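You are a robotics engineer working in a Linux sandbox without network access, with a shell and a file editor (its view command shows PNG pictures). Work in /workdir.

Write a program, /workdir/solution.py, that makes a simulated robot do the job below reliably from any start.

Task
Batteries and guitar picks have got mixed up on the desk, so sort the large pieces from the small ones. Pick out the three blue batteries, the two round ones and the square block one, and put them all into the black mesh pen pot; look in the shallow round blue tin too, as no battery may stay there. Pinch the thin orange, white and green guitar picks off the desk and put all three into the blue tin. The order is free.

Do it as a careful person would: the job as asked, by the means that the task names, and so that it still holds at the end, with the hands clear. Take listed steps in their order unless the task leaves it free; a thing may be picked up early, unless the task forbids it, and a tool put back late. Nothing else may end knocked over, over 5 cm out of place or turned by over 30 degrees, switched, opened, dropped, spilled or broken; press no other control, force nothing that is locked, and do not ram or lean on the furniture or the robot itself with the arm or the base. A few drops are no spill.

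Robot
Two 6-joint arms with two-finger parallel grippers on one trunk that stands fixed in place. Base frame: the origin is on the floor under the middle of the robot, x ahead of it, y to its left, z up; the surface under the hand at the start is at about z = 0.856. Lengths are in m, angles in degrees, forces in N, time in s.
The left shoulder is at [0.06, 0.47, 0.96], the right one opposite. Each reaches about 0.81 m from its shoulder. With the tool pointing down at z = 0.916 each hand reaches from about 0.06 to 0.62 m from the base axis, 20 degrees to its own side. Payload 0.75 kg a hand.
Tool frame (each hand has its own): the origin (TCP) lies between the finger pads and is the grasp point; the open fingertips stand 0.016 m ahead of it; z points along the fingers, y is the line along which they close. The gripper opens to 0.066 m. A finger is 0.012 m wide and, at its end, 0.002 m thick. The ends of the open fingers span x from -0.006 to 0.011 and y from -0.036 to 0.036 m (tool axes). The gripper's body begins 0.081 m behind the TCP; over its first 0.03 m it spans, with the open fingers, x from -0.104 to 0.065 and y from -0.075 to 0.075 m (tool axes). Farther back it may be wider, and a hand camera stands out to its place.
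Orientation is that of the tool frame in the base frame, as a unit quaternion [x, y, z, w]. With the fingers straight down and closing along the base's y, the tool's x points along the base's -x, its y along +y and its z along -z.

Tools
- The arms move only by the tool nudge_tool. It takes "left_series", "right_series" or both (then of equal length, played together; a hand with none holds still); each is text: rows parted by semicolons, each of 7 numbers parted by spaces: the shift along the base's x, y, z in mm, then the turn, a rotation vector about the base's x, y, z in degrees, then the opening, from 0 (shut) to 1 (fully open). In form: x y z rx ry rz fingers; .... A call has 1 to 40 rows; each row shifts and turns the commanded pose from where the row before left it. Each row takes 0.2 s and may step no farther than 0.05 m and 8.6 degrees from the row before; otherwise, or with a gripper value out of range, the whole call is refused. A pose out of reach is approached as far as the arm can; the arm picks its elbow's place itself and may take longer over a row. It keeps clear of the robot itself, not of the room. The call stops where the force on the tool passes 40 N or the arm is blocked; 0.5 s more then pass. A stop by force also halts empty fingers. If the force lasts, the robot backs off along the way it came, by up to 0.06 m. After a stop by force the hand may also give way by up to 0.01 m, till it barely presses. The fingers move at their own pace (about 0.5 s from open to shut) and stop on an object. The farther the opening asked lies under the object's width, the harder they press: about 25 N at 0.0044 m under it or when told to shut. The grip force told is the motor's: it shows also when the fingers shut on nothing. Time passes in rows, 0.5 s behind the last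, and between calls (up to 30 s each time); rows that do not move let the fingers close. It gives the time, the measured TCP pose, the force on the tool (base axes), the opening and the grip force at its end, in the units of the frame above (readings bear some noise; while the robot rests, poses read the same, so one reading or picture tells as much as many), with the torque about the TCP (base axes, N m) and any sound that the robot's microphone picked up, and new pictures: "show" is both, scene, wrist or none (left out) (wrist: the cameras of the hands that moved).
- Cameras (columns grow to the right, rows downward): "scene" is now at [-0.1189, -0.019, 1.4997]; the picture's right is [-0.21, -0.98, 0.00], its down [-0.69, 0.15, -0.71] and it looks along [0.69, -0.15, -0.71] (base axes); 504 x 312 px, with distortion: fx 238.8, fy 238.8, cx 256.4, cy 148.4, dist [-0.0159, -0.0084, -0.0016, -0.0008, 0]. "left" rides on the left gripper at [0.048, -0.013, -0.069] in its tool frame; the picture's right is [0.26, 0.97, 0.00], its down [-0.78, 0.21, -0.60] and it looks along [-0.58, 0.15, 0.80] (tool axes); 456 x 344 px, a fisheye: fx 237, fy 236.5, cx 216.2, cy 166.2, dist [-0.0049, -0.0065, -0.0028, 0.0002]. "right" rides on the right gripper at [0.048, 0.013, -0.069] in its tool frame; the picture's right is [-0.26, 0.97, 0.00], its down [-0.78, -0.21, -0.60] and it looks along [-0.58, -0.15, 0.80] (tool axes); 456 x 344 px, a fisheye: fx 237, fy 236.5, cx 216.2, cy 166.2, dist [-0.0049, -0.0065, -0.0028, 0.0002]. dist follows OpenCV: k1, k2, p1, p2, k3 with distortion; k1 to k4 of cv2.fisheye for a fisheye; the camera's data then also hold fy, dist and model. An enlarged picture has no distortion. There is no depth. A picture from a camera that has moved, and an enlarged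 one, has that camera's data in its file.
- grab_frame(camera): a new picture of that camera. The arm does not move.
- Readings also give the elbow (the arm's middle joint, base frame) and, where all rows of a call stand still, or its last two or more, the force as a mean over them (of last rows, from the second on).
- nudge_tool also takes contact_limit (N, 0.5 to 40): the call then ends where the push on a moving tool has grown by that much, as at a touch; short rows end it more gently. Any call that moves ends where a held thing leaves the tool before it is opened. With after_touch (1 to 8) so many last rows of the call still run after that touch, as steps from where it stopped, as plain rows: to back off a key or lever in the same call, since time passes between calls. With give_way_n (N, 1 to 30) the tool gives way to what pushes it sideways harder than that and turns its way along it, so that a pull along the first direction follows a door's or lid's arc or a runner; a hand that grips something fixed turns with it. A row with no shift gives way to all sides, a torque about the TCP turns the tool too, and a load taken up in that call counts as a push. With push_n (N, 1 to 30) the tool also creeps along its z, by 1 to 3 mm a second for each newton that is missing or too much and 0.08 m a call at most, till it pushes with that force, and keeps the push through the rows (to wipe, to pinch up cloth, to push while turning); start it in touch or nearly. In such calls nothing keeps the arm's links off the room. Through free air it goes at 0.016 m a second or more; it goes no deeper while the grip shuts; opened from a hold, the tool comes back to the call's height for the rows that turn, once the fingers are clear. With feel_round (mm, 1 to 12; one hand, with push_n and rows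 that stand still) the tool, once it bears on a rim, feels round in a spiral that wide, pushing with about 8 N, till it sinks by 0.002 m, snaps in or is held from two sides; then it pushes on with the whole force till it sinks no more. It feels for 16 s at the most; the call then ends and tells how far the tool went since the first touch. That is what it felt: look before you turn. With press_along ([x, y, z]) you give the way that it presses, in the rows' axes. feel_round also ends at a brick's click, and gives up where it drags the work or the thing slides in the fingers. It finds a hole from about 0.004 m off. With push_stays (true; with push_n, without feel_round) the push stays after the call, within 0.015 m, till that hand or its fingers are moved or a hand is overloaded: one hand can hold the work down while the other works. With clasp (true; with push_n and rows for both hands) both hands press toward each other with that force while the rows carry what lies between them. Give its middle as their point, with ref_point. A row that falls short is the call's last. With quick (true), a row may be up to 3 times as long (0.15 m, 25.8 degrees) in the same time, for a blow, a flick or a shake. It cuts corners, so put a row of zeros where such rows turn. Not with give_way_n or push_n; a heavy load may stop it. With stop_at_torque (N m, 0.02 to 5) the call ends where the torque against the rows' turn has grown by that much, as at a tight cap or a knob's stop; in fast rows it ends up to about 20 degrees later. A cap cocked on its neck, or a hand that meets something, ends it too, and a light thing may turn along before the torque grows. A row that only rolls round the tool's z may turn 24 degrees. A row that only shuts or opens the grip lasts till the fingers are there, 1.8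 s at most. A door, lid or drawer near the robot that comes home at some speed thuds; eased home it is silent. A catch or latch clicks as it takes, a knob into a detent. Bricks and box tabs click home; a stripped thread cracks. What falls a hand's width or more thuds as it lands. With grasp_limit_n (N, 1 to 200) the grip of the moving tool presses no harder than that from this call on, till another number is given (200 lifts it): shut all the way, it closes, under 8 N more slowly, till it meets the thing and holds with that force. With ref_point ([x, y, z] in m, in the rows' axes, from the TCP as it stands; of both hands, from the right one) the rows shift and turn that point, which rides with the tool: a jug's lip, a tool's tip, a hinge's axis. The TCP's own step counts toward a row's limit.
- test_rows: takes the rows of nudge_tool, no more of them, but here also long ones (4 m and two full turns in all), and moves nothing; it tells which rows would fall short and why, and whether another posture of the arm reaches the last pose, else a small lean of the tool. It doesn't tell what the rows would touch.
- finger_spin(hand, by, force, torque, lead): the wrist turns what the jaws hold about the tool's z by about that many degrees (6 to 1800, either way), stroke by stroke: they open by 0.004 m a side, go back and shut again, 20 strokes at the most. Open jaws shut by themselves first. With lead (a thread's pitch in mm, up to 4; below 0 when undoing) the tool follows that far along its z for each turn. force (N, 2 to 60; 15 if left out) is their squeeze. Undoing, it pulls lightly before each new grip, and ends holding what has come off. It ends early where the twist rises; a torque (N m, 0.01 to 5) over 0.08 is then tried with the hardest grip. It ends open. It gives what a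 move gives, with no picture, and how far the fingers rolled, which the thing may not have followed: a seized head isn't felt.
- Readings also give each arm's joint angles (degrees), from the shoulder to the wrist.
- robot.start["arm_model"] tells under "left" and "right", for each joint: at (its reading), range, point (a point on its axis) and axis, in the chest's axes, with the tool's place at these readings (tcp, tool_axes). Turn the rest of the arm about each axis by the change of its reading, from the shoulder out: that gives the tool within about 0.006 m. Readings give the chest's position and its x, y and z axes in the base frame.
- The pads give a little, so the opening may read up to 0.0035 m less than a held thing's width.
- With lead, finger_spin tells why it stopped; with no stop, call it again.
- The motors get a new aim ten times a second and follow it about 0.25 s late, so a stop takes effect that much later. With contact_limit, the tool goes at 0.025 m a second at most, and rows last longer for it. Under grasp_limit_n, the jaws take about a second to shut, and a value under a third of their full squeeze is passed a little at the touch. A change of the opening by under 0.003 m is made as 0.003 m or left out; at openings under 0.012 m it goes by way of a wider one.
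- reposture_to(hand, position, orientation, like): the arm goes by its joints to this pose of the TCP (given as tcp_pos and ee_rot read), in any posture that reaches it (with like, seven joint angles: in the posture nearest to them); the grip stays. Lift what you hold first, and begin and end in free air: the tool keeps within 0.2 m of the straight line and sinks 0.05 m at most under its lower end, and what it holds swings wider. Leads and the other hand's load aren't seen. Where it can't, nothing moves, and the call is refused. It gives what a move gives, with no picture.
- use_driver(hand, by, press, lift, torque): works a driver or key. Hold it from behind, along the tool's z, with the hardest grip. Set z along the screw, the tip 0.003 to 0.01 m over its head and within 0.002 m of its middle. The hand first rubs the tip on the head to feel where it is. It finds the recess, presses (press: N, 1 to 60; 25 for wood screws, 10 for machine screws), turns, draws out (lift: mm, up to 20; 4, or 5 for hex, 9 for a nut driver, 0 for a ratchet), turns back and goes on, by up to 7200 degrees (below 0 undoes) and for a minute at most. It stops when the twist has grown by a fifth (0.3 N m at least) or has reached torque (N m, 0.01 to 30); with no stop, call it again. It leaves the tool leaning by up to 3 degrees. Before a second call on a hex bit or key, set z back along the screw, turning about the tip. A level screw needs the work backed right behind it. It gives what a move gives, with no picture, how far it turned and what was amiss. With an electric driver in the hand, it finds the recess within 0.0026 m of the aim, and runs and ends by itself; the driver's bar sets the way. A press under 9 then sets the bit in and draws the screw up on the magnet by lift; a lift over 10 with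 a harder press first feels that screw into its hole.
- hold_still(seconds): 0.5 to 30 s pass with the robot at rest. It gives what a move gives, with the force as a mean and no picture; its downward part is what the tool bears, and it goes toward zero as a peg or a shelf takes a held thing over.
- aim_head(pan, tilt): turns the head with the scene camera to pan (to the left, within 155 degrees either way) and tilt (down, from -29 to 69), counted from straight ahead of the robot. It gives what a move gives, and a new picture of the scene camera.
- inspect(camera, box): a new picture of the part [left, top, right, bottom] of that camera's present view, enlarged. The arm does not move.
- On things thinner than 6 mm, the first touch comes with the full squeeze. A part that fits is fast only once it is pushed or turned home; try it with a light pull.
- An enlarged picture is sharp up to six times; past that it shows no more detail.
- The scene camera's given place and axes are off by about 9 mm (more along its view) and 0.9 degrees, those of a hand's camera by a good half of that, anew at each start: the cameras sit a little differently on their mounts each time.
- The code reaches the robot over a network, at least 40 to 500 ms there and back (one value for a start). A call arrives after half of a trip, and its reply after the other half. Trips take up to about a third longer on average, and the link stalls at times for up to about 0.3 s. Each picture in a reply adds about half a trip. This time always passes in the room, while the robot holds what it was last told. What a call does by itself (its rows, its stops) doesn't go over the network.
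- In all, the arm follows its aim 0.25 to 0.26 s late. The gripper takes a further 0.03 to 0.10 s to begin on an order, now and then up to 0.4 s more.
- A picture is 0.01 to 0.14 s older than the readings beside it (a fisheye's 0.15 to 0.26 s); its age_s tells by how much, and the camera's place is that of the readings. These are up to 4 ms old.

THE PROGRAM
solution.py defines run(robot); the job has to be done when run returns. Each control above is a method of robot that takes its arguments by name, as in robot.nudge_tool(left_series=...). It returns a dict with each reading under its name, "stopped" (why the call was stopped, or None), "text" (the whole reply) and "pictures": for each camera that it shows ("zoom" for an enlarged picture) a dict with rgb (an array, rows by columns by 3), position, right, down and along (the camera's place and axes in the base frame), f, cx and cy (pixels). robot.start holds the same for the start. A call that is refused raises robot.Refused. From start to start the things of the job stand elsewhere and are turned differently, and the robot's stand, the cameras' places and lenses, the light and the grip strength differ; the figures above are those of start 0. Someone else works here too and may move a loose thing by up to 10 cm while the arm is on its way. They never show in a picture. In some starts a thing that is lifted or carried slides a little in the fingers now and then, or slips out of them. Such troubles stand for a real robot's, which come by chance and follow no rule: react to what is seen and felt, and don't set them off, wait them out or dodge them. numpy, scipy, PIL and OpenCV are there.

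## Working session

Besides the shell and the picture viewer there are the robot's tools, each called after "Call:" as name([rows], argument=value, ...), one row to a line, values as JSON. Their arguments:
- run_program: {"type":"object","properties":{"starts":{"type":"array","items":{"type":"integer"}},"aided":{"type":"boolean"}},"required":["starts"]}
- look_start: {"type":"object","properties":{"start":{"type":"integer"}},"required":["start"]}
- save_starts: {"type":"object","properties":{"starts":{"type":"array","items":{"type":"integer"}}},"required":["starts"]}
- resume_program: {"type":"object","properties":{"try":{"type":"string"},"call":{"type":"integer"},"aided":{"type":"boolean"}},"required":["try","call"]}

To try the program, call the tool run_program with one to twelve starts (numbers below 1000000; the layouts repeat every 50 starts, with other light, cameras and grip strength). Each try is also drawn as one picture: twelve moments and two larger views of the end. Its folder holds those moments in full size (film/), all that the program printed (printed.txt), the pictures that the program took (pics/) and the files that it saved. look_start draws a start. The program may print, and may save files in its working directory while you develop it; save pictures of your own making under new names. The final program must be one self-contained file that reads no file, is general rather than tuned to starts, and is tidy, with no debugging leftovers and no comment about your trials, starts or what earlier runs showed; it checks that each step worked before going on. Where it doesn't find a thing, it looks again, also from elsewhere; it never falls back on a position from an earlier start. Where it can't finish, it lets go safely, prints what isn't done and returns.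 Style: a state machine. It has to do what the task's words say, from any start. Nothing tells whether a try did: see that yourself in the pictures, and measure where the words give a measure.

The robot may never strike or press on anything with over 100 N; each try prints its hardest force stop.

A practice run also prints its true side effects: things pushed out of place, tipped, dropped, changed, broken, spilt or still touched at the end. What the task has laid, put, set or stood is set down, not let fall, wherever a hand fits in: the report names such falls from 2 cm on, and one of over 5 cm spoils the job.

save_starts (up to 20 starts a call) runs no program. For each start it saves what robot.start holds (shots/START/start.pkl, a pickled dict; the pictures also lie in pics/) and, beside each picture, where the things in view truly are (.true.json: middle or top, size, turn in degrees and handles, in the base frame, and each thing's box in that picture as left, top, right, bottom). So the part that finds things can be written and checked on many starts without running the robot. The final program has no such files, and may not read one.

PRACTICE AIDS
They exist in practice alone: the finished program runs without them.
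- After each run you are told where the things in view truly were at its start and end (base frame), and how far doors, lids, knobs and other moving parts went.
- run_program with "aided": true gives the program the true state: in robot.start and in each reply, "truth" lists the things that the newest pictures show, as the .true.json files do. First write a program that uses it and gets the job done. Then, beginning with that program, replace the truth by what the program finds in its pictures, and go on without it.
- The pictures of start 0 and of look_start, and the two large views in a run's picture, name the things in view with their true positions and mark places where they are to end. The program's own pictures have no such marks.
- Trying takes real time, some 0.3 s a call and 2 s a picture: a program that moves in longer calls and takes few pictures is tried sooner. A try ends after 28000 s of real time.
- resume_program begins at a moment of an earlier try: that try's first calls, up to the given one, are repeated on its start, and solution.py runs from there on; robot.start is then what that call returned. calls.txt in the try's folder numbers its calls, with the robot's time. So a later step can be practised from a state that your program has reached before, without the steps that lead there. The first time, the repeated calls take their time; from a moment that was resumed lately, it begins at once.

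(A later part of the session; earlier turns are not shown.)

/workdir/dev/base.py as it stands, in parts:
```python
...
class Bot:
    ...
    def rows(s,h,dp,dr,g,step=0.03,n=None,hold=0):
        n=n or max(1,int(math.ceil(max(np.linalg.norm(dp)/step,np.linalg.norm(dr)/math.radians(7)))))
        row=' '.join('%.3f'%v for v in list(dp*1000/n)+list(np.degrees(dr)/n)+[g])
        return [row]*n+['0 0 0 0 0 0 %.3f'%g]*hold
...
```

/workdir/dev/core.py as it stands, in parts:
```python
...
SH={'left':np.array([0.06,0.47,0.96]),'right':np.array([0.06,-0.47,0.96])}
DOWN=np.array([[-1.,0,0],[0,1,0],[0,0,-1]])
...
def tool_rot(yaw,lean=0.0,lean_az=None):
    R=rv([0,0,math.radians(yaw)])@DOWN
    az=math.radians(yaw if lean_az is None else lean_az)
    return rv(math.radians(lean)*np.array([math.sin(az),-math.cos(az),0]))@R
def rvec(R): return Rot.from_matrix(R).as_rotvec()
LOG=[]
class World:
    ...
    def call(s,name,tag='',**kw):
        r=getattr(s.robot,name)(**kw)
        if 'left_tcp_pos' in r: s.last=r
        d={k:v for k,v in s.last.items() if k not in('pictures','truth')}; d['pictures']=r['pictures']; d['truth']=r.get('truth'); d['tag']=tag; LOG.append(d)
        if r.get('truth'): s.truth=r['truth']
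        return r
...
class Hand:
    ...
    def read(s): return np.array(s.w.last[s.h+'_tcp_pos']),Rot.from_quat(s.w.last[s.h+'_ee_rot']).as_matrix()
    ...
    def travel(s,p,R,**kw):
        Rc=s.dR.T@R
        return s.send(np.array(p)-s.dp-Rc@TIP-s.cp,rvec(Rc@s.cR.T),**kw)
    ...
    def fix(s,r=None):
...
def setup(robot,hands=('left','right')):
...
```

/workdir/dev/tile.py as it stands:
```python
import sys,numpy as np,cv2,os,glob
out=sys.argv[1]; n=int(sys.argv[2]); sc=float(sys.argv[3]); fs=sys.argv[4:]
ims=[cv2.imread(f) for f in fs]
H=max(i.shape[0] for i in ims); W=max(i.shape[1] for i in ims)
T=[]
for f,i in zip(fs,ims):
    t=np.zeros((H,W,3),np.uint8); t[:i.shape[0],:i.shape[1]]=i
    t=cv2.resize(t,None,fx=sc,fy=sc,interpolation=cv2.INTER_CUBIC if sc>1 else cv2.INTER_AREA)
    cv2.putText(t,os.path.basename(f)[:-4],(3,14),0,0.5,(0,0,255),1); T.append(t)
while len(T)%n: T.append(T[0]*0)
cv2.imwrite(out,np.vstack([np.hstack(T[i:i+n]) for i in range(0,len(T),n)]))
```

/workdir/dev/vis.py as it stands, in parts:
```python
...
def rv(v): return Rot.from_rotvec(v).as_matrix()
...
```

Call:
run_program(starts=[0], aided=true)

```text
start 0: the program ran to its end; ended at 70 s after 42 calls; force stops 0; side effects: none; picture: runs/008_start0/film.png
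truly, at the start (base frame, m): aa battery middle [0.43, 0.0, 0.867], turned -90.0 degrees; pen pot middle [0.545, 0.0, 0.905], turned -90.0 degrees; aa battery middle [0.591, -0.163, 0.863], turned 68.0 degrees; block battery middle [0.429, 0.226, 0.88], turned 32.0 degrees; guitar pick middle [0.41, 0.142, 0.857], turned 144.0 degrees; pick tin middle [0.43, 0.0, 0.867], turned -90.0 degrees; guitar pick middle [0.374, -0.119, 0.857], turned 153.0 degrees; guitar pick middle [0.423, -0.235, 0.857], turned 34.0 degrees; patch cable plug middle [0.613, -0.07, 0.862], turned 180.0 degrees; left click button middle [0.621, 0.097, 0.876], slid to -0.0 (shut 0.0, open 0.001); right click button middle [0.626, 0.061, 0.876], slid to -0.0 (shut 0.0, open 0.001)
truly, at the end (base frame, m): aa battery middle [0.544, -0.027, 0.867], turned -170.0 degrees; pen pot middle [0.541, -0.009, 0.905], turned -91.0 degrees; aa battery middle [0.531, 0.001, 0.867], turned 43.0 degrees; block battery middle [0.429, 0.226, 0.88], turned 32.0 degrees; guitar pick middle [0.41, 0.142, 0.857], turned 144.0 degrees; pick tin middle [0.43, 0.0, 0.867], turned -90.0 degrees; guitar pick middle [0.374, -0.119, 0.857], turned 153.0 degrees; guitar pick middle [0.423, -0.235, 0.857], turned 34.0 degrees; patch cable plug middle [0.615, -0.032, 0.862], turned -174.0 degrees; patch cable plug middle [0.613, -0.07, 0.862], turned 180.0 degrees; right click button middle [0.627, 0.068, 0.876], slid to -0.0 (shut 0.0, open 0.001); left click button middle [0.624, 0.104, 0.876], slid to -0.0 (shut 0.0, open 0.001); trackball middle [0.651, 0.088, 0.872], turned -86.0 degrees; patch cable plug middle [0.693, 0.005, 0.862], turned -180.0 degrees; trackball ball middle [0.69, 0.091, 0.894], turned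 -94.0 degrees; patch cable plug middle [0.693, -0.1, 0.862], turned 180.0 degrees
truly, parts that move: left click button slides from 0 (shut) to 1 (open) mm: -0 at the start, -0 to -0 on the way, -0 at the end; right click button slides from 0 (shut) to 1 (open) mm: -0 at the start, -0 to -0 on the way, -0 at the end; Sys key slides from 0 (shut) to 3 (open) mm: -0 at the start, -0 to -0 on the way, -0 at the end; right Alt key slides from 0 (shut) to 3 (open) mm: -0 at the start, -0 to -0 on the way, -0 at the end; Menu key slides from 0 (shut) to 3 (open) mm: -0 at the start, -0 to -0 on the way, -0 at the end; right Ctrl key slides from 0 (shut) to 3 (open) mm: -0 at the start, -0 to -0 on the way, -0 at the end; Space key slides from 0 (shut) to 3 (open) mm: -0 at the start, -0 to -0 on the way, -0 at the end; slash key slides from 0 (shut) to 3 (open) mm: -0 at the start, -0 to -0 on the way, -0 at the end
 F=[-19.5 -25.1  -9.6] w=33.1 gf=0.0  
           t=48.3 right tip=[420.2  -0.5  35.7] z=[-7.4 -4.7] lag=[ -2.6  -3.9 -25.2] F=[20.9 26.9  1.9] w=33.1 gf=0.0  
  fix n=140 tip=[421.6  -3.2  41.3] slope=[-8.6 -2.9] yaw=90.1 dp=[-4.5 -2.2 -1.9] dR=[-1.4  2.4  4.1]
battery [424.2   4.7 867. ]
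           t=50.2 right tip=[424.9   4.5  30.7] z=[-9.7 -7. ] lag=[ -1.8  -4.2 -25.5] F=[19.5 24.8  0.7] w=33.1 gf=0.2  
  fix n=120 tip=[425.1   4.2  30.1] slope=[-9.4 -7.4] yaw=90.0 dp=[-4.4 -2.5 -2.5] dR=[-1.7  2.1  4. ]
           t=52.5 right tip=[423.7   4.4  11.3] z=[-9.8 -7.8] lag=[ -2.5  -4.6 -21.3] F=[16.4 21.   0.3] w=33.1 gf=0.1  
  fix n=90 tip=[423.6   4.5  11. ] slope=[-9.7 -7.9] yaw=89.0 dp=[-4.5 -2.4 -2.7] dR=[-1.8  2.   3.8]
  close    t=54.4 right tip=[422.8   5.2  10.9] z=[-9.9 -7.7] lag=[ -3.2  -4.  -21.4] F=[14.4 19.3 -0.1] w=13.0 gf=25.2  
  lift     t=57.1 right tip=[424.4   7.7 158.9] z=[-11.1  -8.5] lag=[ -1.9  -1.8 -33.5] F=[ -8.5 -12.8  -4.2] w=13.0 gf=25.0  
  over     t=59.8 right tip=[511.7 -12.2 107.3] z=[-33.9   0.6] lag=[ -4.3   0.9 -50.4] F=[17.1 19.6  5. ] w=13.0 gf=24.7  
  fix n=160 tip=[510.7  -9.6 103.3] slope=[-34.4  -0.7] yaw=44.6 dp=[-5.5  0.2 -6.8] dR=[-2.5  0.9  3.3]
  over     t=62.1 right tip=[533.7   7.6 106.6] z=[-36.7   0.6] lag=[ -4.8  -1.7 -21.5] F=[-19.5 -17.6   0.2] w=13.0 gf=25.3  
  fix n=135 tip=[533.8   8.  106.3] slope=[-36.8   0.4] yaw=44.5 dp=[-5.4  0.7 -7.2] dR=[-2.5  0.6  3.3]
  in       t=65.3 right tip=[544.9  12.6  76.4] z=[-36.3   0.2] lag=[ -4.4  -4.2 -18.1] F=[-16.3 -15.9   5.5] w=13.0 gf=25.4  
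  fix n=130 tip=[545.   12.6  76.4] slope=[-36.2   0.3] yaw=44.1 dp=[-5.3  0.6 -7.1] dR=[-2.6  0.7  3.3]
  open     t=67.4 right tip=[546.9  12.6  76.6] z=[-36.4  -0. ] lag=[ -2.6  -4.1 -18. ] F=[-12.2 -12.7   4.6] w=20.0 gf=0.1  
  out      t=70.1 right tip=[527.9  -5.8 106.6] z=[-32.9  -0.3] lag=[ -1.   -1.9 -57.4] F=[20.  19.6  0.3] w=20.0 gf=0.0  
[{'name': 'aa battery', 'centre': [0.544, -0.027, 0.867], 'size': [0.05, 0.014, 0.015], 'yaw': -170.0, 'tilt': 139, 'foot_top_z': [0.857, 0.877]}, {'name': 'pen pot', 'centre': [0.541, -0.009, 0.905], 'size': [0.08, 0.08, 0.098], 'yaw': -91.0, 'tilt': 0, 'foot_top_z': [0.856, 0.954]}, {'name': 'aa battery', 'centre': [0.531, 0.001, 0.867], 'size': [0.05, 0.014, 0.015], 'yaw': 43.0, 'tilt': 84, 'foot_top_z': [0.86, 0.875]}, {'name': 'block battery', 'centre': [0.429, 0.226, 0.88], 'size': [0.026, 0.018, 0.048], 'yaw': 32.0, 'tilt': 0, 'foot_top_z': [0.856, 0.904]}]
```

```bash
cd /workdir; d=$(ls -d runs/* | tail -1); cut -c1-330 $d/printed.txt | head -34; python3 dev/tile.py dev/t.png 4 0.9 $(ls $d/pics/*.png | tail -n +16)
```

```text
           t=3.2 left tip=[347.7 470.2 269.8] z=[ 0.1 -0.6] lag=[-2.3  0.4  5.8] F=[-12.6  -0.1 -10.6] w=66.1 gf=0.1  
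           t=5.8 right tip=[ 351.4 -468.7  263.2] z=[1.  0.5] lag=[ 1.7  1.2 -0.8] F=[10.   0.1  7.6] w=66.1 gf=0.0  
           t=12.1 right tip=[ 377.3 -174.1  126.5] z=[0.3 0.3] lag=[-2.6 -4.1  2.5] F=[-11.6 -11.5  -3.6] w=66.1 gf=0.1  
tips right (np.float64(0.9), np.float64(0.2013812662899698)) [ 7.9  0.8 -9.7] [-0.01, -0.0, 0.12]
  fix n=178 tip=[ 359.1 -162.2  123.3] slope=[2.8 0.9] yaw=23.8 dp=[-18.2  11.9  -3.2] dR=[-0.3  2.6  3.6]
scene tilt [-0.86, -0.59]
  fix n=176 tip=[ 370.5 -173.1  127.4] slope=[2.8 0.6] yaw=24.1 dp=[-6.8  1.   0.9] dR=[-0.7  2.4  3.8]
           t=14.6 right tip=[ 368. -174.  138.] z=[3.7 0.5] lag=[-2.3 -0.8 -6. ] F=[-6.6 -5.2 -7.7] w=66.1 gf=0.0  
           t=17.2 right tip=[ 581.  -159.9  114.1] z=[-16.9 -11.9] lag=[-3.2 -0.9 -2.8] F=[-17.7  -9.9  -3.3] w=33.1 gf=0.1  
           t=19.5 right tip=[ 582.3 -159.4   58.8] z=[-17.4 -12.2] lag=[-2.  -0.5  1.9] F=[3.1 1.7 6.5] w=33.1 gf=0.1  
  fix n=211 tip=[ 582.1 -159.1   53.5] slope=[-16.5 -12.7] yaw=66.5 dp=[-7.   1.3 -4.4] dR=[-1.6  2.3  3.7]
battery [ 588.2 -144.9  863. ]
           t=22.2 right tip=[ 586.2 -148.8   23.3] z=[-17.  -12.7] lag=[-3.7 -4.4 -1.8] F=[-12.9  -8.9   1.2] w=33.1 gf=0.0  
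  fix n=134 tip=[ 586.6 -148.9   22.5] slope=[-16.8 -12.8] yaw=65.8 dp=[-6.6  1.1 -5.2] dR=[-1.9  2.3  3.5]
           t=24.3 right tip=[ 589.1 -143.7    7. ] z=[-17.6 -13.3] lag=[-2.8 -3.3  2.1] F=[3.9 1.8 6.2] w=33.1 gf=0.0  
  fix n=102 tip=[ 589.5 -144.     7.4] slope=[-17.8 -13.4] yaw=65.6 dp=[-6.3  0.9 -4.8] dR=[-1.7  2.2  3.6]
  close    t=26.2 right tip=[ 589.5 -143.9    6.9] z=[-17.8 -13.4] lag=[-2.8 -3.2  1.6] F=[-0.1 -0.4  6. ] w=13.0 gf=24.8  
  lift     t=29.5 right tip=[ 589.4 -143.2  161.6] z=[-17.7 -13.2] lag=[-2.8 -2.5 -3.6] F=[-26.3 -16.  -10.9] w=13.0 gf=25.2  
  over     t=31.6 right tip=[516.8 -13.9 129.8] z=[-33.1   0.6] lag=[  1.   -0.7 -27.7] F=[22.4 22.6  4.5] w=13.0 gf=24.8  
  fix n=149 tip=[517.7 -14.8 127.8] slope=[-33.5  -0.8] yaw=44.4 dp=[-5.4 -0.  -6.8] dR=[-2.5  0.9  3.3]
  over     t=34.1 right tip=[536.1   6.9 123.5] z=[-35.3   0.3] lag=[-2.2 -2.1 -4.4] F=[-22.3 -21.9  -7.7] w=13.0 gf=24.7  
  fix n=129 tip=[536.    7.2 123.4] slope=[-35.4   0.2] yaw=44.3 dp=[-5.6  0.3 -7. ] dR=[-2.5  0.8  3.4]
  in       t=36.9 right tip=[544.2  13.8  98.7] z=[-35.9   0.4] lag=[-2.4 -3.3 -3.6] F=[-10.7 -11.    0.4] w=13.0 gf=24.8  
  fix n=121 tip=[543.8  14.1  98.2] slope=[-36.    0.2] yaw=44.3 dp=[-5.9  0.5 -7.5] dR=[-2.6  0.7  3.4]
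  open     t=39.0 right tip=[544.2  14.4  98.3] z=[-36.1   0.2] lag=[-2.1 -3.  -3.6] F=[-10.4 -10.5   0.7] w=20.0 gf=0.0  
  out      t=41.7 right tip=[525.6  -3.2 137. ] z=[-33.7  -0.1] lag=[ -0.3  -0.2 -34.5] F=[ 0.2  1.5 -8.7] w=20.0 gf=0.1  
[{'name': 'aa battery', 'centre': [0.43, 0.0, 0.867], 'size': [0.05, 0.014, 0.015], 'yaw': -90.0, 'tilt': 0, 'foot_top_z': [0.86, 0.874]}, {'name': 'pen pot', 'centre': [0.545, 0.0, 0.905], 'size': [0.08, 0.08, 0.098], 'yaw': -90.0, 'tilt': 0, 'foot_top_z': [0.856, 0.954]}, {'name': 'aa battery', 'centre': [0.551, 0.005, 0.867],
           t=43.4 right tip=[524.2  -3.5 135.9] z=[-33.2   0.6] lag=[-1.2 -0.4 -8. ] F=[9.1 9.7 4. ] w=20.0 gf=0.2  
           t=46.0 right tip=[422.4   2.  118.8] z=[-9.4 -5.7] lag=[-0.7 -1.9 -2.2] F=[-19.5 -25.1  -9.6] w=33.1 gf=0.0  
           t=48.3 right tip=[420.2  -0.5  35.7] z=[-7.4 -4.7] lag=[ -2.6  -3.9 -25.2] F=[20.9 26.9  1.9] w=33.1 gf=0.0  
  fix n=140 tip=[421.6  -3.2  41.3] slope=[-8.6 -2.9] yaw=90.1 dp=[-4.5 -2.2 -1.9] dR=[-1.4  2.4  4.1]
battery [424.2   4.7 867. ]
           t=50.2 right tip=[424.9   4.5  30.7] z=[-9.7 -7. ] lag=[ -1.8  -4.2 -25.5] F=[19.5 24.8  0.7] w=33.1 gf=0.2  
  fix n=120 tip=[425.1   4.2  30.1] slope=[-9.4 -7.4] yaw=90.0 dp=[-4.4 -2.5 -2.5] dR=[-1.7  2.1  4. ]
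```

View /workdir/dev/t.png

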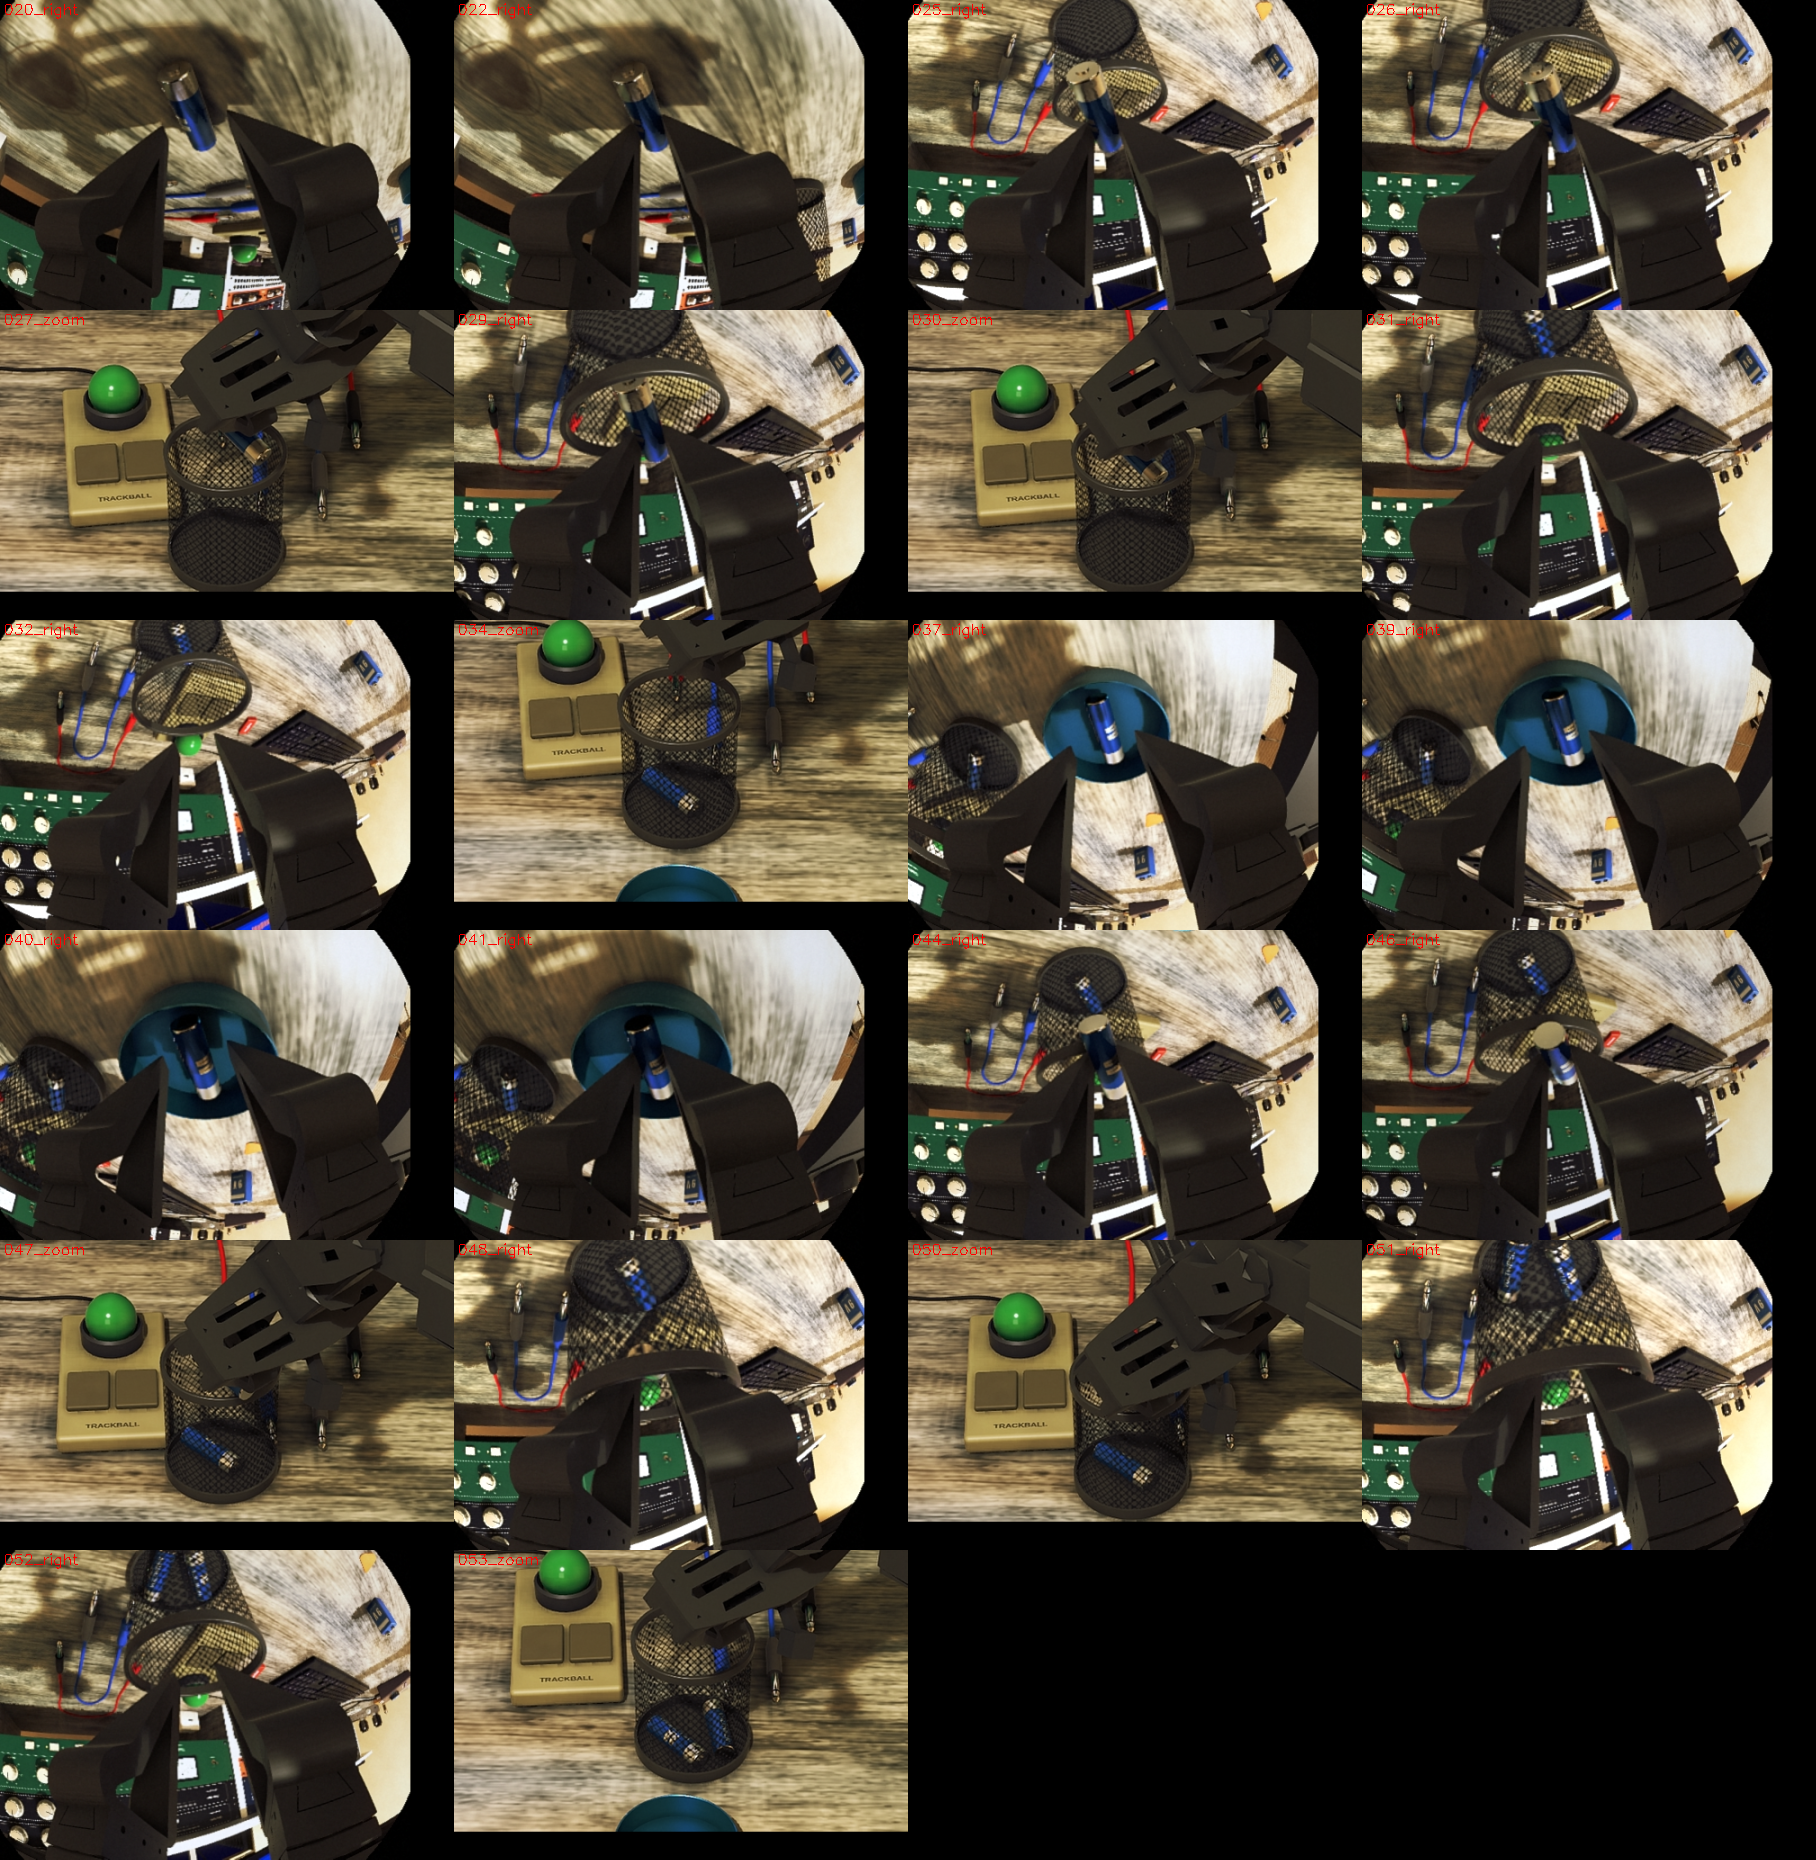

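```bash
cd /workdir; cat > dev/kin.py <<'E'
L1,L2,L3=0.3059,0.300,0.200
WR=np.array([[0,0,1.],[0,1,0],[-1,0,0]])
def fk(sh,q):
    Rz=rv([0,0,q[0]]); F=Rz@rv([0,q[2]-q[1],0]); R=F@Rot.from_euler('XYX',q[3:]).as_matrix()@WR
    return sh+Rz@[L1*math.cos(q[1]),0,L1*math.sin(q[1])]+L2*F[:,0]+L3*R[:,2],R
def ik(sh,p,R):
    w=p-L3*R[:,2]-sh; r=math.hypot(w[0],w[1]); d=min(np.linalg.norm(w),L1+L2-1e-4)
    az=math.atan2(w[1],w[0]); a=math.atan2(w[2],r)+math.acos((L1**2+d*d-L2**2)/(2*L1*d)); b=math.acos((d*d-L1**2-L2**2)/(2*L1*L2))
    F=rv([0,0,az])@rv([0,b-a,0])
    return np.array([az,a,b,*Rot.from_matrix(F.T@R@WR.T).as_euler('XYX')])
E
cat > dev/e6.py <<'E'
def run(robot):
    try: exp(robot)
    finally: pickle.dump(LOG,open('log.pkl','wb'))
def jmove(H,q1,tag,hold=2,**kw):
    sh=SH[H.h]; q0=ik(sh,H.cp,H.cR); n=int(np.ceil(max(np.abs(q1-q0)/np.radians([3,3,5,5,5,7])))); rows=[]
    for t in np.linspace(0,1,n+1)[1:]:
        p,R=fk(sh,q0+(q1-q0)*t); rows.append(' '.join('%.3f'%v for v in [*(p-H.cp)*1000,*np.degrees(rvec(R@H.cR.T)),H.g])); H.cp,H.cR=p,R
    r=H.w.call('nudge_tool',tag,**{H.h+'_series':';'.join(rows+['0 0 0 0 0 0 %.3f'%H.g]*hold)},**kw)
    q=ik(sh,*H.read())
    print('J',H.h[0],tag,'q',np.degrees(q1),'dq',np.degrees(q1-q0),'lag',np.degrees(q-q1).round(2).tolist(),r['stopped'] or '')
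    return r
def exp(robot):
    w=World(robot)
    for h,H in w.hands.items(): print(h,np.degrees(ik(SH[h],*H.read())),robot.start[h+'_joint angles'],fk(SH[h],ik(SH[h],*H.read()))[0]*1000)
    w=setup(robot)
    T=w.truth
    for h,sg in(('left',1),('right',-1)):
        w.hands[h].travel([0.33,0.45*sg,1.05],DOWN,hold=0)
    for h,sg in(('left',1),('right',-1)):
        H=w.hands[h]; sh=SH[h]
        for p,yaw,lean in(([0.36,0.2*sg,1.05],-30*sg,5),([0.50,0.04*sg,1.06],-44*sg,46)):
            q=ik(sh,np.array(p),tool_rot(yaw,lean)); r=jmove(H,q,'go',show='wrist'); H.fix(r)
            for s in(1,-1,1,-1): q=q+s*np.radians([3*sg,5,5,5,5,5]); jmove(H,q,'%+d'%s)
        jmove(H,ik(sh,np.array([0.33,0.45*sg,1.1]),DOWN),'park')
E
cat dev/vis.py dev/kin.py dev/core.py dev/e6.py > solution.py
```

```text
(no output)
```

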